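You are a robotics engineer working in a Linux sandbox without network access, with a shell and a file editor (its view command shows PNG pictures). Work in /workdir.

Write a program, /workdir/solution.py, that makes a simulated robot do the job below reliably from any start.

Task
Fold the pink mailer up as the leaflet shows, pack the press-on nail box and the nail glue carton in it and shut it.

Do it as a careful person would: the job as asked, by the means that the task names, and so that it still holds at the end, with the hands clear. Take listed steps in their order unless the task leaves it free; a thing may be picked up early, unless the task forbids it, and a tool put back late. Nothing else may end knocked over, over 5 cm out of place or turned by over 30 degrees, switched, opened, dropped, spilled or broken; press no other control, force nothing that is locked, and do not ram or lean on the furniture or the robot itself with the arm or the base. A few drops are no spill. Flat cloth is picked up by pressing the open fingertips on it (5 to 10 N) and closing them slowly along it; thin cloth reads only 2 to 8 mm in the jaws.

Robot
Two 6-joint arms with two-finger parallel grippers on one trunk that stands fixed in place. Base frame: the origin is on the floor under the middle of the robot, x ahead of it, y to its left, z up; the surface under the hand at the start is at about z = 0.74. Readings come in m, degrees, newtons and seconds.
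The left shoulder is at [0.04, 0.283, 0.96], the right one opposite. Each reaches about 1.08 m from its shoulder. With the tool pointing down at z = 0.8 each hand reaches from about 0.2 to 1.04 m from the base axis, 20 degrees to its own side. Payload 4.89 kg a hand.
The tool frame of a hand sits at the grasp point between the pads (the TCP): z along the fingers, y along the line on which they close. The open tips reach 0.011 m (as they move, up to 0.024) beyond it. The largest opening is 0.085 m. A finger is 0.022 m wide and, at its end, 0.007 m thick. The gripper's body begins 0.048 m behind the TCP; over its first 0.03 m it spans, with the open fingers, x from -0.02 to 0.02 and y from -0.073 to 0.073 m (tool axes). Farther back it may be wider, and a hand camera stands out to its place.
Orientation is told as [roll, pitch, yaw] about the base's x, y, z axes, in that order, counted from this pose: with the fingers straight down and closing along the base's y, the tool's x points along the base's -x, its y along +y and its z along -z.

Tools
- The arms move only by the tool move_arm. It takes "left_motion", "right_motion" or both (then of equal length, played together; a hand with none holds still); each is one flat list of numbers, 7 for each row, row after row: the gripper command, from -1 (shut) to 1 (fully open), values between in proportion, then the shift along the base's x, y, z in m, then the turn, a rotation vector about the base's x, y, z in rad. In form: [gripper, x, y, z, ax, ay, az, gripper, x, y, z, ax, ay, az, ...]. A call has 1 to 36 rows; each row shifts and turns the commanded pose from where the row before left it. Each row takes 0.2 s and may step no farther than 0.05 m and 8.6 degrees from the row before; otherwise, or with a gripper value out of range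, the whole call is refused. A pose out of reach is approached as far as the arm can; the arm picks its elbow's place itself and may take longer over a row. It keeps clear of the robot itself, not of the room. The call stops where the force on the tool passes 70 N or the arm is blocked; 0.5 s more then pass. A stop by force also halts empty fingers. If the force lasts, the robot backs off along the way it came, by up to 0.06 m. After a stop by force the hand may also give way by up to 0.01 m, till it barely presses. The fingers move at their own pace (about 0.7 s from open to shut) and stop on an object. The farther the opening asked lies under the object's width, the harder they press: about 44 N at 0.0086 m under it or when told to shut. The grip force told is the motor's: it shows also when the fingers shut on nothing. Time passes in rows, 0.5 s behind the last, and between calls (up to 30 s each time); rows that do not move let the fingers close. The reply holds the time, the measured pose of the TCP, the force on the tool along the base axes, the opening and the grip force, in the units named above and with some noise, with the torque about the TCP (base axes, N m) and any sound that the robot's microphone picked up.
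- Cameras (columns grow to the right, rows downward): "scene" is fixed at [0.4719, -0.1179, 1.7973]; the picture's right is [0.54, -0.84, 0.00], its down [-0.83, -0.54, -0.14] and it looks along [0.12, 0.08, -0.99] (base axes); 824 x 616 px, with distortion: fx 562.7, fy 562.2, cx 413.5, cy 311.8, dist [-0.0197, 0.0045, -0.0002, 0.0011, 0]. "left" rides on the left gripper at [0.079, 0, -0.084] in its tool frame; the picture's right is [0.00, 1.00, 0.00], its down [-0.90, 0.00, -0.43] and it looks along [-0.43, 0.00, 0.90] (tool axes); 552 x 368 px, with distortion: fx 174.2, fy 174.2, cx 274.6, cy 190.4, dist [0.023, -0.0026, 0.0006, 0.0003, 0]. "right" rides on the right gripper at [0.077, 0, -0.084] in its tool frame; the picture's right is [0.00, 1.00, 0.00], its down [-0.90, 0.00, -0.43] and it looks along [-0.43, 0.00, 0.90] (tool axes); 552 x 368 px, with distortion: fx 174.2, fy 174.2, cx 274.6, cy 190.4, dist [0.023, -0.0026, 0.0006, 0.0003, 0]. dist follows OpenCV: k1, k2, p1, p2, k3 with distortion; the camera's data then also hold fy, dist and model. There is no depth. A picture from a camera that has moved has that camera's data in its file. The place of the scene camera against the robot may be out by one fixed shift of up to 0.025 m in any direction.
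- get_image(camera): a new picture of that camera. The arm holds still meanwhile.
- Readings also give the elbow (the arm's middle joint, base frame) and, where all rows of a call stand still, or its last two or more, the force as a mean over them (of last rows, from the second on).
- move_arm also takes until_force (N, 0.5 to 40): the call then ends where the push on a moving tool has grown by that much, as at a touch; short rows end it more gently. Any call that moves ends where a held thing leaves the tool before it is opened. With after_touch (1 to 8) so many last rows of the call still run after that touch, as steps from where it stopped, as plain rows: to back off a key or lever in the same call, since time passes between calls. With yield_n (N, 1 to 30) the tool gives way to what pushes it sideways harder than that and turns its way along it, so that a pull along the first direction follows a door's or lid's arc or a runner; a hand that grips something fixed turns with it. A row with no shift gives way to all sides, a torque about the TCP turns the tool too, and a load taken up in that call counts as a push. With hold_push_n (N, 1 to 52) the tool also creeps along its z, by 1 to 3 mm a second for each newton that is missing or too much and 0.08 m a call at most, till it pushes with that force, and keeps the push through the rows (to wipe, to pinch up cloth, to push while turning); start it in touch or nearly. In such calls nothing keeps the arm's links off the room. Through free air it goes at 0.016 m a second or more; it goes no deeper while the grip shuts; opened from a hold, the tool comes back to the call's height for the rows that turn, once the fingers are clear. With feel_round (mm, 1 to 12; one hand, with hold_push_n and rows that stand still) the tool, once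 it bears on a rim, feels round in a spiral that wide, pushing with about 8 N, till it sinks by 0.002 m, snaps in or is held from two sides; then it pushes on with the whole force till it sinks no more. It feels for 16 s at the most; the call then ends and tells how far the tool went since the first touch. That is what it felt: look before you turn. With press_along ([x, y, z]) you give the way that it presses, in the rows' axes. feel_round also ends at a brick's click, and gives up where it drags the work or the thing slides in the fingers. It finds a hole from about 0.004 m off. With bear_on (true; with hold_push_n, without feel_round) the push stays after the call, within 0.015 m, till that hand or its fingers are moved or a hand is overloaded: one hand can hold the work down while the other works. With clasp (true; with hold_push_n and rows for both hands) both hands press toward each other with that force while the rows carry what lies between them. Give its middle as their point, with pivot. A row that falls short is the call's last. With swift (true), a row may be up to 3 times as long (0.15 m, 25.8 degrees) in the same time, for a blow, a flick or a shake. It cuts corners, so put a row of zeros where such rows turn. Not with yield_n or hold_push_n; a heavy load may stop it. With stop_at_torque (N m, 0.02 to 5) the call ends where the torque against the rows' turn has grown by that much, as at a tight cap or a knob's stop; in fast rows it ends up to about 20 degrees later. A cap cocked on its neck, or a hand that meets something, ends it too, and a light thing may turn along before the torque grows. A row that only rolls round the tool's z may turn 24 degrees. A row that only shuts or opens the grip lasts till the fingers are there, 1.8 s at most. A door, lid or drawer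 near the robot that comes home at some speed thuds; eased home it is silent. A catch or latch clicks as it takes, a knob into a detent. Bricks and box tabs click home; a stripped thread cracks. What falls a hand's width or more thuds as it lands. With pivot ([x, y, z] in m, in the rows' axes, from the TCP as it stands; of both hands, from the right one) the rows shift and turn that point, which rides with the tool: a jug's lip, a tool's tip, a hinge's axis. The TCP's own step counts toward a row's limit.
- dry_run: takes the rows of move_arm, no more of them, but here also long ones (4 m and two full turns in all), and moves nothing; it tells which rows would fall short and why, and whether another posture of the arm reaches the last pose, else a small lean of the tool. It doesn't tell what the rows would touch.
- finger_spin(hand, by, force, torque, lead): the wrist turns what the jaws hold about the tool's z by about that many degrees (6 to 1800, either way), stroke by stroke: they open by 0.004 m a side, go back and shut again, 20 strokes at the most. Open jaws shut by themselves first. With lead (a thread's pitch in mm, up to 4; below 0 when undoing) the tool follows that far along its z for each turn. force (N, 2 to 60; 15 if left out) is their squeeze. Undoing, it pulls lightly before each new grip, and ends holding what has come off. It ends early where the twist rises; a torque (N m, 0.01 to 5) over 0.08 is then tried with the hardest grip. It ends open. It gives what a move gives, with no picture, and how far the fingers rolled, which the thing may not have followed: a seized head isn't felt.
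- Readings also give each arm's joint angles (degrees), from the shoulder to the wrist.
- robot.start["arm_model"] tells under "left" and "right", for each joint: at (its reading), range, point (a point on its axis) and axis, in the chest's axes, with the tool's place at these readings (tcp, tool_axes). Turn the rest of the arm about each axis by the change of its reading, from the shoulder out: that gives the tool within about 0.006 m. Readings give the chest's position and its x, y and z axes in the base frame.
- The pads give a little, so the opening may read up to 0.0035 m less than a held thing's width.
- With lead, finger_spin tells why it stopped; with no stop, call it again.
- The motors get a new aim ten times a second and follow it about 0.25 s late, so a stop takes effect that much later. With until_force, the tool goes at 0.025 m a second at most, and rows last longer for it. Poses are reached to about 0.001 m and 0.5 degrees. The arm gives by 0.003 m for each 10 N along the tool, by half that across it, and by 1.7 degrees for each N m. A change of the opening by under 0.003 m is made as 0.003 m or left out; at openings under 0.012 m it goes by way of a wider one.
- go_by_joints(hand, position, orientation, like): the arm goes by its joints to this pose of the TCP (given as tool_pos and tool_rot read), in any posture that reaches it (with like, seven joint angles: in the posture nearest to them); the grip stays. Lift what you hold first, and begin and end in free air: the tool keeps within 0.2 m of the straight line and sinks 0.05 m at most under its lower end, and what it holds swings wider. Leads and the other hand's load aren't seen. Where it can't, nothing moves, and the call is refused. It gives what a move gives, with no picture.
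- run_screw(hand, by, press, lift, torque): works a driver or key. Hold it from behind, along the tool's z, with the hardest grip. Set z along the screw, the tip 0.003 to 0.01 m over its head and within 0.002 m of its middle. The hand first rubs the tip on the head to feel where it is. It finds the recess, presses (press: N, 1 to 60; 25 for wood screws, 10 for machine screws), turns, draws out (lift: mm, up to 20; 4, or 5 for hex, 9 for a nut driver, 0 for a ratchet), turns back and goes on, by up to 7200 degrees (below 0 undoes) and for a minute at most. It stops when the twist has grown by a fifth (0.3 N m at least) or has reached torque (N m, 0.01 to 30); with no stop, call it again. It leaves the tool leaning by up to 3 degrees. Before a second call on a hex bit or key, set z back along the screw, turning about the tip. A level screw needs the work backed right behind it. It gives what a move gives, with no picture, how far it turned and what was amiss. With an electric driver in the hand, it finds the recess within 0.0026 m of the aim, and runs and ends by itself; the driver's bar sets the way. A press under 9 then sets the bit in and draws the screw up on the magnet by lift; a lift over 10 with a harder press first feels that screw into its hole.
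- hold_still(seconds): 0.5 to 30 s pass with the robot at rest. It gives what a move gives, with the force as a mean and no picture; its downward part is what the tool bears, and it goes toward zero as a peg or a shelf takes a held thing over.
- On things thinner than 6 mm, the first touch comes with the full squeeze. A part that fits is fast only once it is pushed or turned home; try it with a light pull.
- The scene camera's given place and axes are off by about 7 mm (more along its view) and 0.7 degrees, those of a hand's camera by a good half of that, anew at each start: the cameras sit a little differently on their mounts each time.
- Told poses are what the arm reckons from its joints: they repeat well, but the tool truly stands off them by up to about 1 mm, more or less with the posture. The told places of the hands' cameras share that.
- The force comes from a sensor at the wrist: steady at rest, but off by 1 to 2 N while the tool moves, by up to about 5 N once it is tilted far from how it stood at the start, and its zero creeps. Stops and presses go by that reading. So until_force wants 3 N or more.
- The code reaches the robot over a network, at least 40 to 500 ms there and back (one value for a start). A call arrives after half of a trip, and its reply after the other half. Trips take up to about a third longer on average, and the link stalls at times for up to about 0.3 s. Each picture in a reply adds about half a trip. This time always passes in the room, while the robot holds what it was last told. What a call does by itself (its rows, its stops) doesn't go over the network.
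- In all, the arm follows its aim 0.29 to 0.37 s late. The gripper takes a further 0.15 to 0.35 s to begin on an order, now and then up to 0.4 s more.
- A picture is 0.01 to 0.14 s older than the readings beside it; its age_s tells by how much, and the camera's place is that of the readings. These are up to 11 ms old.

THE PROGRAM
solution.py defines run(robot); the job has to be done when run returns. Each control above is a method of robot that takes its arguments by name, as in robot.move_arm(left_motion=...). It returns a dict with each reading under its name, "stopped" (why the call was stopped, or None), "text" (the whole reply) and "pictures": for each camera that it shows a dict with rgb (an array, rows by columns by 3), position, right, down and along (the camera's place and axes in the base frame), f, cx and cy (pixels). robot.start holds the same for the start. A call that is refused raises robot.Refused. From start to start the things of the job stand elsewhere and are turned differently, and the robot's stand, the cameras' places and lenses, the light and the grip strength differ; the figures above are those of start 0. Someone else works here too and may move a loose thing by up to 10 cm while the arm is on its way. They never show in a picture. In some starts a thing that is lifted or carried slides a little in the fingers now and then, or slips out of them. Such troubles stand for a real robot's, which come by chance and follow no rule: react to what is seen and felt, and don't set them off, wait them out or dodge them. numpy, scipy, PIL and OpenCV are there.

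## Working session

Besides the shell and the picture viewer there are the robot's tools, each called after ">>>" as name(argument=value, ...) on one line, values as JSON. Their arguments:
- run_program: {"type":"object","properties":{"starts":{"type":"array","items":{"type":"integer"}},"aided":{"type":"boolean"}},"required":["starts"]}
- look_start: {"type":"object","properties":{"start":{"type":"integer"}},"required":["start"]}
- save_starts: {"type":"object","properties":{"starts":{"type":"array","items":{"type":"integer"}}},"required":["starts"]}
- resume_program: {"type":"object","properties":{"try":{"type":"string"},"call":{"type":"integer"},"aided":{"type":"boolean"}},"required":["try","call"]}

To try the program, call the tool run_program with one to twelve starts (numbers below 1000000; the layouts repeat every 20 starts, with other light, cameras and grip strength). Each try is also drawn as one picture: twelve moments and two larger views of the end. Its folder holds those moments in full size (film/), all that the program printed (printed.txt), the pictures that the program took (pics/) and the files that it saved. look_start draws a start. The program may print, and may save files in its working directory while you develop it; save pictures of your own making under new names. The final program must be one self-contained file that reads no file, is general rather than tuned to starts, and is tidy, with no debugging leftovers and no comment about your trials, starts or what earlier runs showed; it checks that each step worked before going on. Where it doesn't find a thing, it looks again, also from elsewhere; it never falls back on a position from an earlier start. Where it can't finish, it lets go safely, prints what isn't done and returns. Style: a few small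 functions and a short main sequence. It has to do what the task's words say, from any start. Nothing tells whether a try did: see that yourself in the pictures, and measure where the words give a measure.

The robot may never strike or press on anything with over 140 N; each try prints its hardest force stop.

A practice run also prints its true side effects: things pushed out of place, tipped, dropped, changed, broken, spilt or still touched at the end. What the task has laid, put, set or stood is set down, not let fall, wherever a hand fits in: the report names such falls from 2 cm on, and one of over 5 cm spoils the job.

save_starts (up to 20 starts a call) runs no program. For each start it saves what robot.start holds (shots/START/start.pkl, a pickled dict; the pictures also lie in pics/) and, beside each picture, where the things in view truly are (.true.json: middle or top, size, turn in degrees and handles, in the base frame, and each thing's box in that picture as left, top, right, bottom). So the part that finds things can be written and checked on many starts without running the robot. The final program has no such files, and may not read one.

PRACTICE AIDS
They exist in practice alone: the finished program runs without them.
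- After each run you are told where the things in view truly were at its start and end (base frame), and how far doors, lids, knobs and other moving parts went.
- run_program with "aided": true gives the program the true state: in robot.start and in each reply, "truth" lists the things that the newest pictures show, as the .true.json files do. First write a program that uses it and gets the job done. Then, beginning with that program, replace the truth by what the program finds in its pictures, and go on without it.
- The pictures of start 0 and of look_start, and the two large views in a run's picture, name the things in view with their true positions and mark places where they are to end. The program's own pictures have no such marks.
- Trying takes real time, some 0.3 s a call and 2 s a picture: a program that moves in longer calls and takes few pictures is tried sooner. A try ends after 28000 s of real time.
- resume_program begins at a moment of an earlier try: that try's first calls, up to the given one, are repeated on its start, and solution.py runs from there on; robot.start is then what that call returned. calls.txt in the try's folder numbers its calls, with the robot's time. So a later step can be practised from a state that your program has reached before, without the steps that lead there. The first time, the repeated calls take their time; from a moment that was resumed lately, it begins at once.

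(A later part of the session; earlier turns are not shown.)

```bash
cd /workdir; cat dev/f/0_head.py dev/f/2_move.py
```

```text
"""Folds the pink mailer, packs the nail box and the glue carton in it and shuts it.

Lengths are in mm and angles in degrees. Places on the mailer count from the middle of its floor: u toward the lid,
v to its left, z up. The hands are named by their side, 1 (left) or -1; in a hand's poses w = side * v, so that one
path serves either hand. After each step both hand cameras look, a jointed model of the blank is fitted to their
pictures, and the next step is the first one that the mailer still lacks.
"""
import itertools
import re
from collections import Counter, namedtuple
from contextlib import suppress

import cv2
import numpy as np
from scipy.spatial.transform import Rotation

HANDS = {1: 'left', -1: 'right'}
TABLE = 740
DOWN = np.diag([-1., 1., -1.])
Good = namedtuple('Good', 'name length width to spin out drop')
GOODS = {-1: Good('nail glue carton', 85, 40, (2, 50), 0, -12, 4), 1: Good('press-on nail box', 100, 54, (-2, 27), -90, 0, 12)}


class Setback(Exception):
    """A step cannot go on."""


def sin(angle):
    return np.sin(np.radians(angle))


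def cos(angle):
    return np.cos(np.radians(angle))


def turn(axes, *angles):
    return Rotation.from_euler(axes, angles if len(axes) > 1 else angles[0], degrees=True).as_matrix()


# ---------------------------------------------------------------- moving

def pose(u, w, z, out=0, back=0, spin=0, gap=0, x=0, y=0, swing=0):
    """A hand's pose as (place, axes, opening), by the middle of its fingertips or a point (x, y) beside it.

    From pointing down the hand spins about itself, leans out to its side and back toward the lid, and swings about z.
    """
    R = turn('z', -swing) @ turn('zxy', spin, -out, back) @ DOWN
    tips = np.sqrt(57.5**2-(gap/2-5.7)**2)-33.2
    return np.array([u, w, z])-R @ [x, y, tips], R, gap


def beside(point, normal, clear=0, **lean):
    """Pose of the shut fingers when their tip touches the card at this point of its middle plane."""
    half = abs(np.array(normal) @ pose(0, 0, 0, **lean)[1][:, :2]) @ [11, 7]
    return pose(*np.add(point, np.multiply(normal, 1.5+clear+half)), **lean)


def raised(p, height, along=0):
    return p[0]+[0, 0, height]-along*p[1][:, 2], p[1], p[2]


def gripping(p, *gaps):
    return [(*p[:2], gap) for gap in gaps]


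def in_steps(ways, step):
    """Fills poses into the hands' ways, so that no step is longer than a row may be."""
    filled = {s: way[:1] for s, way in ways.items()}
    for i in range(1, max(map(len, ways.values()))):
        legs = {s: (way[i][0]-way[i-1][0], Rotation.from_matrix(way[i][1] @ way[i-1][1].T)) for s, way in ways.items()}
        n = int(max(max(np.linalg.norm(shift)/step, twist.magnitude()/0.148) for shift, twist in legs.values())-1e-6)+1
        for s, (shift, twist) in legs.items():
            p, R, _ = ways[s][i-1]
            filled[s] += [(p+shift*k/n, (twist**(k/n)).as_matrix() @ R, ways[s][i][2]) for k in range(1, n+1)]
    return filled


def rows(way):
    return [float(x) for (p0, R0, _), (p, R, gap) in zip(way, way[1:])
            for x in (gap/42.5-1, *(p-p0)/1000, *Rotation.from_matrix(R @ R0.T).as_rotvec())]


class Job:
    """The robot, and what is known of the mailer and the goods."""

    def __init__(self, robot):
        self.robot, self.reading, self.clicked = robot, robot.start, False
        self.aim = {s: (*self.measured(s), 85.) for s in HANDS}
        self.level = dict.fromkeys(HANDS, 0.)
        self.state = dict.fromkeys([*PLACE, 'tilt', *CREASES, *MOUNTS], 0.)
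        self.home, self.first_x, self.goods = None, None, {}
        self.locked, self.packed = dict.fromkeys(HANDS, False), dict.fromkeys(HANDS, False)

    def read(self, side, name):
        return np.array(self.reading[f'{HANDS[side]}_{name}'])

    def measured(self, side):
        return self.read(side, 'tool_pos')*1000, turn('xyz', *self.read(side, 'tool_rot')) @ DOWN

    def opening(self, side):
        return self.read(side, 'opening')*1000

    def frame(self, side):
        """Origin and axes in which this hand's poses are given."""
        axes = turn('z', self.state['yaw']) @ np.diag([1, side, 1])
        return np.array([self.state['x'], self.state['y'], TABLE+self.level[side]]), axes

    def force(self, side):
        return self.read(side, 'wrist_force') @ self.frame(side)[1]

    def to_base(self, side, p):
        origin, axes = self.frame(side)
        return origin+axes @ p[0], axes @ p[1] @ np.diag([1, side, 1]), p[2]

    def held(self, side):
        """The pose that this hand was last told."""
        (origin, axes), (p, R, gap) = self.frame(side), self.aim[side]
        return (p-origin) @ axes, axes.T @ R @ np.diag([1, side, 1]), gap

    def settle(self, side):
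        self.aim[side] = (*self.measured(side), self.aim[side][2])

    def go(self, paths, step=45.):
        """Moves each named hand through its list of poses, in rows no longer than step."""
        count = max(map(len, paths.values()))
        ways = {s: [self.to_base(s, p) for p in path+path[-1:]*(count-len(path))] for s, path in paths.items()}
        for _ in range(12):
            before, done = dict(self.aim), 36
            ways = {s: way[1:] for s, way in in_steps({s: [before[s]]+way for s, way in ways.items()}, step).items()}
            self.reading = self.robot.move_arm(**{f'{HANDS[s]}_motion': rows([before[s]]+way[:done]) for s, way in ways.items()})
            self.aim.update({s: way[:done][-1] for s, way in ways.items()})
            text, stop = self.reading['text'], self.reading['stopped']
            self.clicked |= 'click' in text
            for s in HANDS:
                if stop or s in ways and re.search(HANDS[s]+'.*short', text):
                    self.settle(s)
            if stop and 'left the tool' not in stop:
                raise Setback(stop)
            if stop:  # card that slides off a pushing finger stops the call too: go on from that row
                done, count = int(re.search(r'row (\d+)', stop)[1])-1, max(map(len, ways.values()))
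                ways = {s: ways.get(s, [before[s]]*count) for s in HANDS}
            ways = {s: way[done:] for s, way in ways.items()}
            if not any(ways.values()):
                return
        raise Setback('a move was stopped again and again')

    def picture(self, side):
        reply = self.robot.get_image(camera=HANDS[side])
        self.clicked |= 'click' in reply['text']
        return View(reply['pictures'][HANDS[side]], side, self.measured(side))


# ---------------------------------------------------------------- looking

OBLIQUE = pose(-40, 110, 235, out=20, back=-15, spin=-45, gap=85)
CROSSWISE = pose(20, 130, 200, out=15, spin=-135, gap=85)
HIGH = pose(0, 190, 310, gap=85)


def views_from(job, p, sides=HANDS):
    """Pictures from this pose over the mailer, taken square to the robot whichever way the mailer lies."""
    yaw, job.state['yaw'] = job.state['yaw'], 0
    try:
        job.go({s: [p] for s in sides})
    finally:
        job.state['yaw'] = yaw
    return [job.picture(s) for s in sides]


def survey(job):
    """Finds the flat blank and the goods, learns from the blank how the cameras sit, and picks a place to work."""
    for x, y in ((500, 0), (400, 0), (600, 0), (500, 130), (500, -130)):
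        job.state.update(x=x, y=y)
        views = views_from(job, HIGH)
        score, *place = spot(views, job.state, lambda view: view.pink, OUTLINES.values(), 3, (x, y), 400, 6, range(-180, 180, 4))
        if score < 0.6:
            continue
        job.state.update(zip(PLACE, place))
        views += views_from(job, CROSSWISE)+views_from(job, OBLIQUE)
        state, share = refine(views, job.state, {**PLACE, **MOUNTS}, (16, 12, 8, 5, 3, 3, 2))
        job.goods = {s: spot_good(views[:2], state, s, (x, y), 550) for s in HANDS}
        if share > 0.8 and all(place is not None for place in job.goods.values()):
            job.state, job.first_x = state, state['x']
            job.home = np.array([np.clip(490, state['x']-65, state['x']+70), (job.goods[1][1]+job.goods[-1][1])/2])
            return
    raise Setback('the flat mailer and both goods were not found')


def look(job, hoped, sides=HANDS):
    """Finds the mailer's place and creases anew; with both hands free, also from elsewhere if need be."""
    views = views_from(job, OBLIQUE, sides)
    state, share = follow(views, job.state, hoped)
    for p in (None, HIGH, CROSSWISE)[:3 if len(sides) > 1 else 1]:
        if share < 0.7:
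            views = views_from(job, p)+views_from(job, OBLIQUE) if p else views
            moved = search(views, {**job.state, **hoped})
            state, share = follow(views, {**job.state, **{key: moved[key] for key in PLACE}}, hoped)
    if share < 0.5:
        raise Setback('the mailer is not to be made out')
    job.state = {**state, 'tilt': 0}
```

```bash
cd /workdir; cat dev/f/3_steps.py
```

```text
# ---------------------------------------------------------------- front and back wall

def on_floor(u, w, **lean):
    return beside((u, w, 1.5), (0, 0, 1), **lean)


def press(job, side, force, free):
    """Goes down till the hand presses with about this force more than it read when free."""
    for _ in range(6):
        missing = force-(job.force(side)[2]-free)
        if missing < 4:
            break
        job.go({side: [raised(job.held(side), -0.3*missing)]*2}, step=3)


def pin(job, side, p, force=32):
    job.go({side: [raised(p, 12, 15)]+[raised(p, 3)]*3})
    free = job.force(side)[2]
    job.go({side: [raised(p, -0.3*force)]*2}, step=3)
    press(job, side, force, free)


def unpin(p):
    return [raised(p, 3), raised(p, 15), raised(p, 25, 15)]


def behind_front(angle, depth=0, under=12, r=58):
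    """Pose in which the side of the shut fingers meets the front wall's edge, this far from their tip."""
    lean = np.clip(angle/3-10, 0, 25)
    tip = under*np.array([sin(lean), -cos(lean)] if angle < 90-lean else [cos(angle), -sin(angle)])
    u, z = tip+[depth-54-r*cos(angle)-1.5*sin(angle), 1.5+r*sin(angle)-1.5*cos(angle)]
    return pose(u, 24, max(z, under/6), back=-lean, x=-11)


def feel_edge(job, side, angle, under):
    """Pushes on the front wall's edge with about 15 N; gives the depth that took and the force before it."""
    job.go({side: [behind_front(angle, -9, under)]*3})
    free, depth = job.force(side)[0], 0
    while (push := free-job.force(side)[0]) < 14 and depth < 16:
        depth += np.clip((16-push)/2, 1.5, 5)
        job.go({side: [behind_front(angle, depth, under)]*3}, step=6)
    return depth, free


def prise_front(job, side):
    """Lifts the flat front wall by friction on its edge; tells if the edge came along far enough to stay raised."""
    depth, free = feel_edge(job, side, 0, 0)
    job.go({side: [behind_front(t, depth, 0) for t in np.arange(1, 27, 1.5)]})
    held = free-job.force(side)[0] > 3
    job.go({side: [behind_front(t, d, 0) for t, d in ((19, depth), (13, depth), (10, depth/2), (10, -10))]})
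    return held


def raise_front(job):
    """Pins the floor, feels for the table, prises the front wall off it, and bends it up."""
    side, hold = -1 if job.state['yaw'] > 0 else 1, on_floor(3, -24, back=30, gap=85)
    start, angle = behind_front(0, -10, 0), max(12, job.state['front'])
    job.go({side: [pose(-130, 90, 120), raised(start, 50)], -side: [pose(20, 60, 150, back=15, gap=85), raised(hold, 40, 30)]})
    pin(job, -side, hold, 40)
    job.go({side: [raised(start, 4)]*4})
    free = job.force(side)[2]
    job.go({side: [raised(start, z) for z in (2, 0, -1.5, -2.5, -2.5, -2.5, -2.5)]})
    job.level[side] += 0.38*(job.force(side)[2]-free)-2.7
    if job.state['front'] > 6 or any(prise_front(job, side) for _ in range(3)):
        depth, _ = feel_edge(job, side, angle, 12)
        angles = angle+(106-angle)*np.linspace(0, 1, 20)**1.7
        job.go({side: [behind_front(t, depth-np.interp(t, (20, 60), (0, 6))) for t in (*angles, 106)]})
        job.go({side: [behind_front(80), behind_front(55, r=61), behind_front(35, r=76)]})
    job.go({side: [pose(-135, 40, 60), pose(-130, 80, 110)], -side: unpin(hold)[:2]})
    job.go({-side: [raised(hold, 80, 30), pose(10, 90, 170, gap=85)]})
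    return {'front': 49}


def on_front(angle, r=25, gap=0, roll=0, pivot=190, lift=0):
    """Pose in which the jaws hold the front wall at this angle; roll tips the mailer about this hand's side."""
    p, R, gap = pose(-54-r*cos(angle), 14, 1.5+r*sin(angle), back=angle-90, spin=-90, gap=gap)
    tip, pivot = turn('x', -roll), np.array([0, pivot, 0])
    return pivot+tip @ (p-pivot)+[0, -300*(1-cos(roll)), lift], tip @ R, gap


def check_front(job, side):
    if not 1.2 < job.opening(side) < 7:
        raise Setback('the front wall is not in the jaws')


def take_front(job, side, angle):
    job.go({side: [on_front(angle, r, 46) for r in (115, 68, 25, 25)]+gripping(on_front(angle), 28, 10, 0, 0, 0, 0, 0)})
    check_front(job, side)


def leave_front(job, side, angle):
    job.go({side: [on_front(angle)]+[on_front(angle, gap=30)]*4+[on_front(angle, 100, 30)]})


def carry(job, side, x, yaw):
    """Takes the mailer by its front wall and slides it to this distance, between the two goods."""
    angle = np.clip(job.state['front'], 58, 89)
    take_front(job, side, angle)
    job.go({side: [on_front(angle, lift=2)]})
    job.state.update(x=x, y=job.home[1], yaw=yaw)
    job.go({side: [on_front(angle, lift=2), on_front(angle)]}, step=20)
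    check_front(job, side)
    return angle


def centre(job):
    side = 1 if job.state['y'] < 0 else -1
    angle = carry(job, side, job.home[0], 0)
    leave_front(job, side, angle-6*(angle < 82))
    return {}


def raise_back(job):
    """Tips the blank so that a finger gets under the lid's far end, pins the floor and swings lid and back wall up."""
    def hook(angle, r=196, w=76, depth=22, out=58, back=0, swing=0):
        point, normal = (54+r*cos(angle), w, 1.5+r*sin(angle)), (sin(angle), 0, -cos(angle))
        return raised(beside(point, normal, out=out, back=back, spin=90, swing=swing), 0, -depth)
    def push(angle, r):
        return hook(angle, r, 48, 0, 10, 14)
    def low(away, z=12):
        return pose(247+away/4, 54+away, z, out=58, spin=90, swing=15)
    side, hold = 1 if job.state['y'] > 0 else -1, on_floor(-22, 14, back=-40, gap=85)
    job.go({side: [pose(60, 220, 190, out=20, gap=40)]})
    carry(job, -side, np.clip(400, job.first_x-30, job.first_x-10), 25*side)
    job.go({-side: [on_front(58, roll=7, lift=4), on_front(58, roll=14, lift=8)],
            side: [pose(170, 220, 120, out=30, spin=45), low(60, 60)]})
    check_front(job, -side)
    job.go({side: [low(40), low(0), low(0)]}, step=25)
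    job.go({-side: [on_front(51+roll/2, roll=roll, lift=2) for roll in (10, 6, 3, 0)]})
    leave_front(job, -side, 51)
    look(job, {'tilt': 4.5, 'back': 2, 'front': 49}, [-side])
    job.go({-side: [pose(-75, 14, 105, back=-32, gap=85), raised(hold, 12, 60)]})
    pin(job, -side, hold)
    way = [hook(t, swing=max(0, 25-t)) for t in (12, 16, 21, 27, 34, 42)]
    way += [hook(50, 198, 76, 22, 54, 0), hook(58, 201, 76, 22, 47, 2), hook(67, 206, 75, 21, 38, 5),
            hook(76, 212, 69, 19, 28, 8), hook(85, 215, 58, 18, 18, 11), hook(94, 216, 50, 16, 10, 14)]
    job.go({side: way+[push(t, 201) for t in (104, 112, 120, 127, 134, 134, 134)]})
    job.go({side: [push(t, 203) for t in (122, 108, 96, 85, 75, 65)]+[push(55, 215), pose(160, 170, 240, spin=45)]})
    job.go({-side: unpin(hold)+[raised(hold, 12, 70)], side: [pose(40, 190, 230, out=20)]})
    return {'back': 60, 'lid': 1}


def bend_front(job):
    """Bends the front wall far over, so that it stays steep."""
    def at(angle, r=45):
        return beside((-54-r*cos(angle), 25, 1.5+r*sin(angle)), (-sin(angle), 0, -cos(angle)), back=-36)
    side, hold = 1 if job.state['y'] < 0 else -1, on_floor(28, 25, back=5, gap=85)
    job.go({side: [pose(-140, 170, 130, back=-20)],
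            -side: [pose(-20, 30, 130, back=-15, gap=85), pose(-10, 20, 80, back=-10, gap=85), raised(hold, 40)]})
    pin(job, -side, hold)
    job.go({side: [pose(-135, 25, 40, back=-36)]+[at(t) for t in (35, 47, 60, 75, 90, 105, 120, 130, 133, 133, 133)]})
    job.go({side: [at(110, 47), at(80, 50), at(50, 55), pose(-125, 100, 70, back=-20), pose(-100, 170, 150, out=15)]}, step=30)
    job.go({-side: unpin(hold)+[pose(-10, 20, 100, gap=85)]})
    return {'front': 67}


# ---------------------------------------------------------------- ears and side walls

def fold_ear(job, side, end, wall, last=166):
    """Pushes the front (end -1) or the back ear in, far enough for it to spring back to about square."""
    def at(angle, clear=0):
        point, normal = hinge+35*(sin(angle)*inward+[0, cos(angle), 0]), -cos(angle)*inward+[0, sin(angle), 0]
        return beside(point, normal, clear, out=45, back=lean*min(angle/90, 1))
    inward, hinge = np.array([-end*sin(wall), 0, cos(wall)]), np.array([end*(54+13*cos(wall)), 90, 1.5+13*sin(wall)])
    lean = -wall/4.5 if end > 0 else (wall-80)*1.6
    first = max(0, job.state['front ear' if end < 0 else 'back ear', side]-25)
    u = end*(84+22*cos(wall)) if first < 20 else at(first, 8)[0][0]
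    way = [pose(u, 175, 60, out=45), pose(u, 127, 15, out=45)]+[at(t) for t in (*np.arange(first, last, 20), last, last, 140, 115)]
    job.go({side: way+[at(90, 8), pose(0, 160, 70, out=45)]}, step=30)


def fold_ears(job, side):
    job.go({side: [pose(-70, 190, 140, out=35)]})
    take_front(job, -side, max(70, job.state['front']))
    job.go({-side: [on_front(80)]})
    fold_ear(job, side, -1, 80)
    fold_ear(job, side, 1, job.state['back'])
    leave_front(job, -side, 70)
    job.go({side: [pose(-30, 190, 150, out=35)]})
    return {('front ear', side): 81, ('back ear', side): 79, 'back': min(job.state['back'], 53)}


def inner_wall(outer, fold, along):
    """Point on the inner wall's face and the face's normal, as (w, z); fold is its angle against the outer wall."""
    def way(angle):
        return np.array([cos(angle), sin(angle)])
    normal = way(outer+fold-90)
    return [93.2, 1.5]+59.2*way(outer)+6.7*way(outer+fold/2)+along*way(outer+fold)+1.5*normal, normal


def under_side(outer, fold=0, clear=0):
    """Pose in which the shut fingers push the side flap."""
    point, normal = inner_wall(outer, fold, min(44, 38+fold/5))
    return beside((-4, *point), (0, *normal), clear-1.5+max(0, 40-outer-fold)/3, out=min(np.interp(fold, (30, 100), (50, 20)), 37+outer/3))


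def round_side(fold, height=22, extra=1):
    """Pose in which the jaws stand round the outer and the inner wall."""
    inside, outside = inner_wall(90, fold, 50-fold/15)[0], np.array([94.7, height])
    (w, z), (dw, dz) = (inside+outside)/2, outside-inside
    return pose(0, w, z, out=np.degrees(np.arctan2(-dz, dw)), gap=np.hypot(dw, dz)+extra)


def astride(outer):
    """Pose in which the lower of the open fingers bears on the outer wall near its top."""
    return pose(0, 95.2+48*cos(outer), 48*sin(outer), out=40, gap=85, y=42.5)


def on_ears(wall, dz):
    """Pose in which the two fingers press on the two ears and so bring front and back wall to this angle."""
    u, z = 54+47.5*cos(wall)-36*sin(wall), 1.5+47.5*sin(wall)+36*cos(wall)
    return pose(max(0, u-46), 94, z+dz, spin=-90, gap=min(85, 2*u-7))


def get_under_side(job, side, wall, pivot):
    """Tips the mailer by its front wall, so that the other hand can get under the side flap."""
    job.go({-side: [on_front(wall, roll=3400/(pivot+210), pivot=pivot, lift=12)], side: [pose(-4, 250, 60, out=43)]})
    check_front(job, -side)
    job.go({side: [pose(-4, w, 10, out=43) for w in (236, 200, 200)]}, step=25)
    job.go({-side: [on_front(wall, roll=5, pivot=pivot, lift=5), on_front(wall, lift=1), on_front(wall)]})
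    if job.force(-side)[2] > 9:  # the wall has slid in the jaws: grip it anew
        job.go({-side: gripping(on_front(wall), 14, 14, 14, 14, 0, 0, 0, 0, 0)})
    check_front(job, -side)


def curl_side(job, side, fold):
    """Bends the inner wall over the upright outer one, then takes both between the open fingers."""
    def lead(outer, fold, clear=0):
        point, normal = inner_wall(outer, fold, 44)
        return pose(0, *point+clear*normal, out=46, gap=74, y=-37)
    job.go({side: [under_side(90, f) for f in (*np.linspace(fold, 112, 9), 112)]}, step=20)
    job.go({side: [under_side(*p) for p in ((85, 90), (70, 70), (55, 58), (42, 45, 15))]+[lead(42, 45, 35)]*4}, step=25)
    job.go({side: [lead(*p) for p in ((46, 55), (55, 61), (65, 68), (75, 76), (83, 83))]+[round_side(90, extra=2)]*2}, step=15)


def press_ridge(job, side, outer):
    """Sets the rolled wall upright by its ridge and presses that flat, which also leaves its stiff crease softer."""
    def at(angle, clear):
        return raised(pose(-6, 93.2+65*cos(angle+3), 1.5+65*sin(angle+3), out=1.2*(90-angle), spin=-90), 0, clear)
    arc = np.linspace(outer, 90, 8)
    job.go({side: [at(outer, 70)]+[at(outer, 10)]*3})
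    free = job.force(side)[2]
    job.go({side: [at(t, -2.5) for t in arc]}, step=8)
    press(job, side, 45, free)
    job.go({side: [at(t, -3) for t in arc[::-1]]+[at(outer, 15)]}, step=8)
    job.go({side: [at(outer, 70)]})


def lock_side(job, side, fold):
    """Squeezes and rocks the inner wall upright, then leans the hand so that its palm presses the tabs home."""
    def at(gap, out=0, z=22, wide=9.6, **lean):
        return gripping(pose(-lean.get('back', 0)*0.85, 94.7-wide/2, z, out=out, gap=wide, **lean), gap)
    job.clicked = False
    job.go({side: [round_side(f) for f in (*np.linspace(fold, 150, 9), 150)]+[pose(0, 84.5, 22, gap=21)]*2})
    for out, gap in [(0, 0)]+[(13, 0), (0, 0), (-8, 0), (0, 13)]*5:
        if job.clicked or not 11.5 < job.opening(side) < 27:
            break
        job.go({side: at(gap, out, wide=job.opening(side))*4})
    if job.clicked or 8 < job.opening(side) < 15:
        job.go({side: at(13)*4+at(13, z=26, back=-45)+at(6, z=26, back=-45)*6})
        free = job.force(side)[2]
        press(job, side, 38, free)
        if not job.clicked:
            press(job, side, 58, free)
        job.go({side: at(6, z=20, back=-45)+at(13, z=20, back=-45)*4+at(13, z=28, back=-45)+at(13)}, step=15)
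    if job.clicked:
        job.go({side: at(30)*4+at(30, z=100)})
    else:
        way = at(22)*3+[round_side(f, extra=4) for f in (150, 125, 100)]+[astride(t) for t in (90, 65, 40)]
        job.go({side: way+[raised(astride(40), 0, 70)]}, step=20)


def upright(side):
    return {('outer', side): 90, ('top', side): 88, ('inner', side): 92, ('front ear', side): 90, ('back ear', side): 90,
            'front': 89, 'back': 89}


def press_home(job, side):
    """Drives home the tabs of a side wall that already stands in its slots."""
    press_ridge(job, side, 90)
    job.locked[side] = True
    return upright(side)


def roll_side(job, side):
    """Raises a side flap, rolls it over the ears and locks it, while the other hand keeps front and back wall upright."""
    outer, fold = job.state['outer', side], max(0, job.state['top', side]+job.state['inner', side])
    first, flat, curled = not job.locked[-side], outer < 25 and fold <= 75, fold > 75
    job.go({side: [pose(-20, 240, 150, out=40)]})
    if flat or not first:
        take_front(job, -side, np.clip(job.state['front'], 70, 89))
    if flat and not first:
        for end in (-1, 1):
            fold_ear(job, side, end, 89, 174)
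    if flat:
        get_under_side(job, side, *((80, 190) if first else (89, 95)))
        outer, fold = 18, 0
    elif not curled:
        job.go({side: [under_side(outer, fold, 30), under_side(outer, fold, 6)]}, step=20)
    if flat and first:
        job.go({side: [under_side(t) for t in (18, 26, 36, 48, 60, 72, 84, 90, 90, 70, 50, 33)]})
        leave_front(job, -side, 70)
        outer = 36
        look(job, {('outer', side): outer}, [-side])
    if first:
        job.go({-side: [on_ears(52, dz) for dz in (70, 10, -2)]+[on_ears(t, -3) for t in range(52, 80, 3)]})
    if not curled:
        job.go({side: [under_side(t, fold) for t in np.linspace(outer, 90, 7)]}, step=20)
    if first:
        job.go({-side: [on_ears(t, dz) for t, dz in ((82, -3), (85, -3), (88, -4), (90, -5), (90, -7), (90, -7))]})
    if curled and outer > 40:
        press_ridge(job, side, outer)
        fold = max(fold, 112)
    if curled:
        low = np.clip(outer-20, 10, 32)
        way = [raised(astride(low), 0, 70)]*4+[astride(t) for t in (low, *np.linspace(low, 90, 7), 90)]
        job.go({side: way+[round_side(fold, 48, 8)]*3+[round_side(fold+12, 48)]*2}, step=15)
    else:
        curl_side(job, side, fold)
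    lock_side(job, side, fold+18 if curled else 90)
    if first:
        job.go({-side: [raised(on_ears(90, 0), z) for z in (3, 15, 60)]})
    else:
        leave_front(job, -side, 89)
    job.locked[side] = job.clicked
    return upright(side) if job.clicked else {('outer', side): 52, ('top', side): 38, ('inner', side): 70}


# ---------------------------------------------------------------- packing

def lid_angle(job):
    """How far the lid has come down from upright."""
    return job.state['lid']+job.state['back']-90


def on_lid(lid, r, w, front=0):
    """Point r from the lid's hinge and this far before its middle plane."""
    return np.array([55-r*sin(lid)-front*cos(lid), w, 60.5+r*cos(lid)-front*sin(lid)])


def lean_lid(job):
    """Bends the lid back, to make room for a hand in the tray."""
    def at(lid, clear=0):
        return beside(on_lid(lid, 88, 55), (-cos(lid), 0, -sin(lid)), clear, out=8)
    take_front(job, 1, 89)
    way = [pose(-15, 90, 170, out=8), at(0, 22)]+[at(t) for t in (-10, -20, -30, -40, -40, -20)]
    job.go({-1: way+[at(-5, 10), pose(-15, 110, 180, out=8)]}, step=25)
    leave_front(job, 1, 89)
    return {'lid': -11}


def on_mailer(job, side, place):
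    """A good's x, y and yaw as this hand's u, w and spin."""
    origin, axes = job.frame(side)
    return np.array([*(place[:2]-origin[:2]) @ axes[:2, :2], (side*(place[2]-job.state['yaw'])+90) % 180-90])


def in_tray(job, side, place):
    return np.all(abs(on_mailer(job, side, place)[:2]) < (50, 85))


def seek_good(job, side):
    """Where this side's good lies outside the mailer; looks from above its last place, then round about."""
    u, w, _ = on_mailer(job, side, job.goods[side])
    for u, w in ((u+10, max(w, 190)), (-60, 170), (60, 330), (-110, 60)):
        job.go({side: [pose(u, w, 240, gap=85)]})
        place = spot_good([job.picture(side)], job.state, side, job.frame(side)[0][:2], 520)
        if place is not None and not in_tray(job, side, place):
            job.goods[side] = place
            return on_mailer(job, side, place)
    return None


def fetch(job, side):
    """Takes the good by its long sides, once a close look shows it still between the fingers."""
    def at(z, gap):
        return gripping(pose(u, w, z, spin=spin, gap=width), gap)
    width = GOODS[side].width
    for height in (42, 55, 75, 100):
        u, w, spin = aim = on_mailer(job, side, job.goods[side])
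        job.go({side: at(100, 80)+at(height, 80)})
        place = spot_good([job.picture(side)], job.state, side, job.goods[side][:2], 130)
        if place is None:
            continue
        job.goods[side] = place
        u, w, spin = on_mailer(job, side, place)
        spin = aim[2]+(spin-aim[2]+90) % 180-90
        if np.linalg.norm([u, w, spin]-aim) < 20:
            job.go({side: at(32, 80)+at(9, 80)*2+at(9, width-4)*6})
            check_good(job, side)
            job.go({side: at(30, width-4)+at(110, width-4)})
            return
    raise Setback(f'the {GOODS[side].name} is not where it was')


def check_good(job, side):
    if not -2.5 < job.opening(side)-GOODS[side].width < 3:
        raise Setback(f'the {GOODS[side].name} is not in the jaws')


def put_in(job, side):
    """Brings the good over the tray, allows for how it now sits in the fingers, and sets it down."""
    def at(z, wider=-4, nearer=0):
        return gripping(pose(u-nearer, w, 12+good.drop+z, spin=good.spin, out=good.out, gap=good.width), good.width+wider)
    good = GOODS[side]
    u, w = good.to
    check_good(job, side)
    job.go({side: [pose(-15, 190, 115, spin=good.spin, gap=good.width-4)]})
    check_good(job, side)
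    job.go({side: at(85, nearer=8)+at(62)})
    check_good(job, side)
    place = spot_good([job.picture(side)], job.state, side, job.measured(side)[0][:2], 30, 82+good.drop)
    if place is not None:
        u, w = good.to-np.clip(on_mailer(job, side, place)[:2]-good.to, -15, 15)*abs(np.array([cos(good.spin), sin(good.spin)]))
    job.go({side: at(58)+at(20)+at(0)*2}, step=8)
    job.go({side: at(0, 7)*4+at(30, 7)+at(110, 7, 15)}, step=25)


def pack(job, side):
    found = seek_good(job, side)
    if found is not None:
        u, w, _ = found
        lacking = (200 if u > -10 else 150 if u > -120 else 0)-abs(w)
        if lacking > 0:  # no room for the hand beside the mailer
            job.home[1] = job.state['y']-side*np.sign(w)*(lacking+15)
            return centre(job)
        fetch(job, side)
        put_in(job, side)
    job.go({side: [pose(-15, GOODS[side].to[1], 150, gap=85)]})
    place = spot_good([job.picture(side)], job.state, side, job.frame(side)[0][:2], 70, 20, True)
    job.packed[side] = place is not None and in_tray(job, side, place)
    return {}


# ---------------------------------------------------------------- shutting

def fold_wing(job, side):
    """Holds the lid with one hand and bends its wing right over with the other."""
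    def grip(gap, r=91):
        return pose(*on_lid(lid, r, -25), back=-lid, spin=-90, gap=gap)
    def at(angle, s=36, clear=0):
        point, normal = on_lid(lid, 60, 82+s*cos(angle), s*sin(angle)), [cos(angle)*cos(lid), sin(angle), cos(angle)*sin(lid)]
        return beside(point, normal, clear, out=62, back=-lid, swing=np.interp(angle, (0, 120), (6, -16)))
    lid, ready = lid_angle(job), pose(40, 215, 150, out=50)
    job.go({-side: [pose(20, 90, 260, spin=-70, gap=50), grip(50, 185)], side: [pose(-10, 200, 200, out=35), ready]})
    job.go({-side: [grip(50, 120)]+[grip(gap) for gap in (40, 20, 0, 0, 0, 0, 0)], side: [ready]*2+[raised(at(0, clear=12), 0, 40)]})
    job.go({side: [at(0, clear=12)]+[at(t) for t in range(0, 180, 15)]+[at(177, 38, -3)]*3}, step=25)
    job.go({side: [at(160), at(135), at(110), at(90, clear=10), pose(0, 190, 160, out=40)]}, step=30)
    job.go({-side: [grip(30)]*4+[grip(30, 185), pose(20, 90, 260, spin=-70, gap=30)]})
    return {('wing', side): 92}


def open_lid(job, side):
    """Lifts a half-shut lid by its tuck flap, until it stays about upright."""
    def under(lid, w=56, clear=0):
        point, normal = on_lid(lid, 104.6+24*cos(tuck), w, 24*sin(tuck)), (-cos(lid+tuck), 0, -sin(lid+tuck))
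        return beside(point, normal, clear, out=62)
    lid, tuck = lid_angle(job), job.state['tuck']
    job.go({side: [pose(-40, 190, 170, out=45), under(lid, 130, 12), under(lid, 56, 12)]})
    job.go({side: [under(t) for t in (*np.linspace(lid, -25, 10), -25, -10)]+[under(0, 56, 10), under(0, 130, 10)]}, step=20)


def fold_tuck(job, side):
    """Pinches the tuck flap and bends it as far as its crease goes."""
    def at(lid, tuck, gap=0):
        return pose(*on_lid(lid, 104.6+16*cos(tuck), 20, 16*sin(tuck)), out=28, back=-lid-tuck, spin=-90, gap=gap)
    lid, tuck = lid_angle(job), job.state['tuck']
    way = [pose(20, 130, 260, out=25, spin=-70, gap=60), raised(at(lid, tuck, 60), 0, 70)]
    job.go({side: way+[at(lid, tuck, gap) for gap in (60, 40, 20, 0, 0, 0, 0, 0)]})
    job.go({side: [at(min(lid, 70-t), t) for t in (*np.linspace(tuck, 110, 14), 110)]})
    job.go({side: [at(-40+60*k, 110-61*k) for k in (*np.linspace(0, 1, 13), 1)]})
    job.go({side: [at(10, 54)]+[at(3, 57, gap) for gap in (0, 26, 26, 26, 26)]+[raised(at(3, 57, 26), 0, 60)]})


def close_lid(job, side):
    """With one finger on the lid and one on the tuck flap, guides the flap in behind the front wall; presses the lid home."""
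    def corner(lid, tuck):
        rear = on_lid(lid, 80, -40, -1.5)
        front = on_lid(lid, 104.6+31*cos(tuck)+1.5*sin(tuck), -40, 31*sin(tuck)-1.5*cos(tuck))
        du, _, dz = rear-front
        return pose(*(rear+front)/2, back=-np.degrees(np.arctan2(dz, du)), spin=-90, gap=np.hypot(du, dz))
    def top(lid, gap, lean=0, r=80):
        return pose(*on_lid(lid, r, -40, -1.5), back=lean, spin=-90, gap=gap, y=gap/2)
    start = top(min(lid_angle(job), 24)-5, 52, 30)
    job.go({side: [pose(-10, 20, 255, spin=-90, back=15, gap=52), raised(start, 0, 45)]})
    bends = (24, 60), (24, 63), (30, 71), (36, 80), (42, 89), (48, 99), (53, 108), (57, 114), (61, 116)
    job.go({side: [start]+[corner(*bend) for bend in bends]}, step=12)
    job.go({side: [corner(65, 115), corner(69, 110), corner(69, 110), top(71, 48, -8)]+[top(t, 48) for t in (74, 82, 88, 88)]}, step=12)
    job.go({side: [top(88, gap, r=82) for gap in (58, 68, 78, 85, 85, 85)]+[top(t, 85, r=82) for t in (90, 92, 94, 96, 96)]}, step=12)
    job.go({side: [top(88, 85), raised(top(88, 85), 70), pose(-40, 90, 190, gap=85, spin=-60)]})


def shut(job):
    side = -1 if job.state['y'] < 0 else 1
    hold, away = beside((-1, 88.7, 61.2), (0, 0, 1), out=78, spin=90, gap=85), pose(-10, 200, 170, out=35, spin=45, gap=85)
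    job.go({-side: [away, raised(hold, 25, 40)]})
    pin(job, -side, hold, 25)
    if lid_angle(job)+job.state['tuck'] > 68:
        open_lid(job, side)
        look(job, {'lid': -8, 'tuck': 35}, [side])
    fold_tuck(job, side)
    look(job, {'lid': 3, 'tuck': 57}, [side])
    close_lid(job, side)
    job.go({-side: unpin(hold)+[raised(hold, 25, 40), away]})
    return {'lid': 91, 'tuck': 88}


def press_lid(job):
    """Presses on a lid that is tucked in but does not look quite flat."""
    job.go({1: [pose(-35, 40, 150)]})
    job.go({1: [pose(-35, 40, z) for z in (100, 56, 56, 56, 100, 150)]}, step=10)
    return {'lid': 91}
```

```bash
cd /workdir; cat dev/f/4_main.py dev/f/9_dev.py; cat dev/build.sh dev/sum.sh dev/res.py
```

```text
# ---------------------------------------------------------------- the order of the work

def lacking(job):
    """The steps that the mailer still lacks, in the leaflet's order."""
    state, near = job.state, 1 if job.state['y'] > 0 else -1
    loose, empty, lid = not any(job.locked.values()), not all(job.packed.values()), lid_angle(job)
    astray = np.linalg.norm(job.home-[state['x'], state['y']]) > 35 or abs(state['yaw']) > 9
    steps = [(loose and state['front'] < 38, raise_front), (loose and state['back'] < 42, raise_back)]
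    steps += [(empty and astray, centre), (loose and state['front'] < 59, bend_front)]
    steps += [(loose and min(state['front ear', s], state['back ear', s]) < 66 and state['outer', s] < 25, fold_ears, s)
              for s in (-near, near)]
    steps += [(not job.locked[s], press_home if state['outer', s] > 80 else roll_side, s) for s in (near, -near)]
    steps += [(empty and lid > -6, lean_lid)]+[(not job.packed[s], pack, s) for s in (-1, 1)]
    steps += [(state['wing', s] < 80 and state['tuck'] < 25 and lid < 30, fold_wing, s) for s in HANDS]
    steps += [(lid < 68, shut), (lid < 87, press_lid)]
    return [step[1:] for step in steps if step[0]]


def back_off(job):
    """Opens both hands and draws them away, along the fingers and upward."""
    for s in HANDS:
        job.settle(s)
    ways = {s: gripping(job.held(s), *[min(85, job.opening(s)+20)]*4) for s in HANDS}
    for s, way in ways.items():
        with suppress(Setback, job.robot.Refused):
            job.go({s: way+[raised(way[0], 10, 50), raised(way[0], 90, 60)]})


def work(job):
    """Takes step after step and looks at what each did; a step that only eases the later ones may be given up."""
    tries, easing = Counter(), {centre: 4, bend_front: 2, lean_lid: 2, press_lid: 1}
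    while steps := [step for step in lacking(job) if tries[step] < easing.get(step[0], np.inf)]:
        action, *side = step = steps[0]
        if tries[step] == 6:
            raise Setback(f'{action.__name__} did not work')
        tries[step] += 1
        try:
            hoped = action(job, *side)
        except Setback as setback:
            print(f'{action.__name__}: {setback}')
            back_off(job)
            hoped = {}
        look(job, hoped)


def run(robot):
    job = Job(robot)
    try:
        survey(job)
        work(job)
        print('The mailer is folded, packed and shut.')
    except (Setback, robot.Refused) as setback:
        print(f'Gave up: {setback}. Not done:', ', '.join(step[0].__name__ for step in lacking(job)) if job.home is not None else 'all')
        back_off(job)


# ---------------------------------------------------------------- DEV
import os, sys, pickle, builtins
LOCAL = os.path.exists('sim.py')
def print(*x):
    builtins.print(*x, file=None if LOCAL else open('trace.txt', 'a'))
NAMES = {'front wall': 'front', 'back wall': 'back', 'lid': 'lid', 'tuck flap': 'tuck'}
for s_, h_ in HANDS.items():
    NAMES.update({f'{h_} {n}': (k, s_) for n, k in (('front ear', 'front ear'), ('back ear', 'back ear'), ('outer wall', 'outer'), ('wall top', 'top'), ('inner wall', 'inner'), ('lid wing', 'wing'))})
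def short(k): return k[0].upper() if isinstance(k, str) and k in PANELS and k != 'tuck' else k if isinstance(k, str) else 'lr'[k[1] < 0]+''.join(w[0] for w in k[0].split()).upper()
class D: calls = 0; n = 0; truth = {}; things = {}; job = None; snd = ''; said = {}; step = 'survey'
class Proxy:
    def __init__(s, r): s.r, s.start, s.Refused = r, r.start, r.Refused
    def move_arm(s, **kw):
        r = s.r.move_arm(**kw); D.calls += 1; j = D.job; f = sys._getframe(2); j.reading = r
        D.snd += ''.join(f' {k.upper()}' for k in ('click', 'thud', 'crack') if k in r['text'])
        line = f"{D.calls} {f.f_code.co_name}:{f.f_lineno} t{r['time']}"
        for h in HANDS:
            line += f" | F{j.force(h).round().astype(int).tolist()} o{j.opening(h):.1f} g{j.read(h, 'grasp_force'):.0f}".replace(', ', ',')
        extra = [l for l in r['text'].split('\n') if not re.match(r'(time|chest|left_|right_|(left|right) joints allow)', l)]
        if not LOCAL: print(line, *extra)
        if r['stopped']: print(f' STOP {D.calls} {f.f_code.co_name}:{f.f_lineno}', r['stopped'][:90])
        elif 'short' in r['text']: print(f' SHORT {D.calls} {f.f_code.co_name}:{f.f_lineno}', [l[:120] for l in extra if 'short' in l])
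        return r
    def get_image(s, camera):
        r = s.r.get_image(camera=camera); D.calls += 1; D.n += 1; j = D.job
        for t in r.get('truth') or []:
            n = t['name'].replace('pink mailer ', ''); D.things[n] = t
            if n == 'pink mailer': D.truth.update(x=t['centre'][0]*1000, y=t['centre'][1]*1000, yaw=t['yaw']+90)
            if n in NAMES: D.truth[NAMES[n]] = t['now']
        if not LOCAL: pickle.dump(dict(tag=D.step, cam=camera, pic=r['pictures'][camera], truth=r.get('truth'), state=dict(j.state), call=D.calls, job={k: v for k, v in vars(j).items() if k not in ('robot', 'reading')},
                                       reading={k: v for k, v in j.reading.items() if k != 'pictures'}), open(f'log{D.n:03d}_{D.step}_{camera}.pkl', 'wb'))
        return r
def tell(tag, st):
    T = D.truth; e = ''
    if 'x' in T: e = ' '.join(f'{st[k]-T[k]:+.1f}' for k in PLACE)
    ang = [f'{short(k)}{st[k]:.0f}'+(f'/{T[k]:.0f}' if abs(st[k]-T.get(k, st[k])) > 4 else '') for k in CREASES
           if abs(st[k]-D.said.get(k, (0, 0))[0]) > 3 or abs(T.get(k, st[k])-D.said.get(k, (0, 0))[1]) > 3 and k in T if not D.said.update({k: (st[k], T.get(k, st[k]))})]
    print(f"{tag} c{D.calls} p{D.n} t{D.job.reading['time']:.0f}{D.snd} {st['x']:.0f},{st['y']:.0f},{st['yaw']:.0f} q{D.share:.2f} [{e}]", *ang); D.snd = ''; D.truth = {}
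def wrap(name, before=None, after=None):
    f = globals()[name]
    def g(*a, **k):
        if before: before(*a, **k)
        r = f(*a, **k)
        if after: after(r, *a, **k)
        return r
    g.__name__ = name; globals()[name] = g
wrap('refine', after=lambda r, *a: setattr(D, 'share', r[1]))
wrap('search', before=lambda *a: print(f' search q{D.share:.2f}'))
wrap('look', after=lambda r, j, h, s=HANDS: tell(D.step+'.'*(len(s) < 2), j.state))
wrap('survey', after=lambda r, j: (tell('survey', j.state), print(' mounts', [round(float(j.state[k]), 1) for k in MOUNTS])))
wrap('prise_front', after=lambda r, j, s, *a: print(f' prise {r} level {j.level[s]:.1f}'))
wrap('feel_edge', after=lambda r, j, s, *a: print(f' edge {r[0]:.1f} {r[1]-j.force(s)[0]:.0f}N'))
def _good(r, v, st, side, near, span, z=17, red=0):
    t = D.things.get(GOODS[side].name)
    print(f'  good{side} span{span} z{z} s{D.score:.2f}', None if r is None else on_mailer(D.job, side, r).round().tolist(),
          t and r is not None and f"err {r[0]-t['centre'][0]*1000:+.0f} {r[1]-t['centre'][1]*1000:+.0f} {(r[2]-t['yaw']+90) % 180-90:+.0f} z{t['centre'][2]*1000-740+8.5:.0f} tilt{t['tilt']}" or '')
wrap('spot', after=lambda r, *a: setattr(D, 'score', r[0])); wrap('spot_good', after=_good)
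for n_ in ('raise_front', 'raise_back', 'centre', 'bend_front', 'fold_ears', 'roll_side', 'lean_lid', 'pack', 'fold_wing', 'shut', 'press_home', 'press_lid'):
    def _b(j, *s, n=n_):
        D.step = n+''.join(map(str, s))
        if LOCAL and not os.environ.get('NOSAVE'): j.robot.r.save(f'/tmp/{D.step}.pkl'); pickle.dump({k: v for k, v in vars(j).items() if k not in ('robot', 'reading')}, open(f'/tmp/{D.step}.job', 'wb'))
    wrap(n_, before=_b)
_Job = Job
def Job(robot):
    D.job = _Job(Proxy(robot)); return D.job
def peek(tag, cams=('scene',)):
    T = {}
    for c in cams:
        r = D.job.robot.r.get_image(camera=c); D.calls += 1
        for t in r['truth']: T[t['name'].replace('pink mailer ', '')] = t
    m = T.get('pink mailer')
    print('PEEK', tag, m and (m['centre'], m['yaw']+90, m['tilt']), *[f"{short(NAMES[n])}{T[n]['now']:.0f}" for n in NAMES if n in T and abs(T[n]['now']) > 1.5])
cd /workdir/dev; cat f/[0-4]_*.py $([ "$1" = final ] || echo f/9_dev.py) > ../solution.py
# sh dev/sum.sh RUN : one line per start
for r in /workdir/runs/$1_start*; do t=$r/trace.txt
echo ${r##*/} $(grep -vE '^[0-9]+ ' $t | grep -E '^[a-zG]' | awk '{print $1}' | tr '\n' ' ' | sed 's/raise_front/RF/g; s/raise_back/RB/g; s/fold_ears/E/g; s/roll_side/S/g; s/fold_wing/W/g; s/bend_front/BF/g; s/survey//; s/ RB\. RB centre BF E-*1 E-*1 / .. /; s/lean_lid pack-1 pack1 W1 W-1 shut\. shut/OK/') '|' $(grep -E '^ (prise)' $t | awk '{print substr($2,1,1)}') '|' $(grep click $t | awk '{print $2}') '|' short $(grep -c SHORT $t) thud $(grep -c THUD $t) $(grep -E '^  good.*span70' $t | sed 's/.*s[0-9.]* \[/[/; s/err.*z/z/; s/\.0//g; s/ tilt0//; s/, /,/g') $(grep -oE ' q[0-9.]+' $t | sort | head -1); done
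import sys, pickle, glob, subprocess
subprocess.run('sh /workdir/dev/build.sh', shell=True)
jobs = {}
for spec in sys.argv[1].split(','):
    run, n = spec.split(':'); r = pickle.load(open(glob.glob(f'/workdir/runs/{run}/log{int(n):03d}_*.pkl')[0], 'rb'))
    jobs[r['reading']['time']] = r['job']; print(run, 'call', r['call'], r['tag'], r['reading']['time'])
code = open(sys.argv[2]).read() if sys.argv[2].endswith('.py') else sys.argv[2]
open('/workdir/solution.py', 'a').write(f'''
JOBS = pickle.loads({pickle.dumps(jobs)!r})
def run(robot):
    job = Job(robot); saved = JOBS[min(JOBS, key=lambda t: abs(t-robot.start['time']))]
    vars(job).update({{k: v for k, v in saved.items()}}); D.step = 'resumed'
    globals()["job"] = job; exec({code!r}, globals())
''')
```

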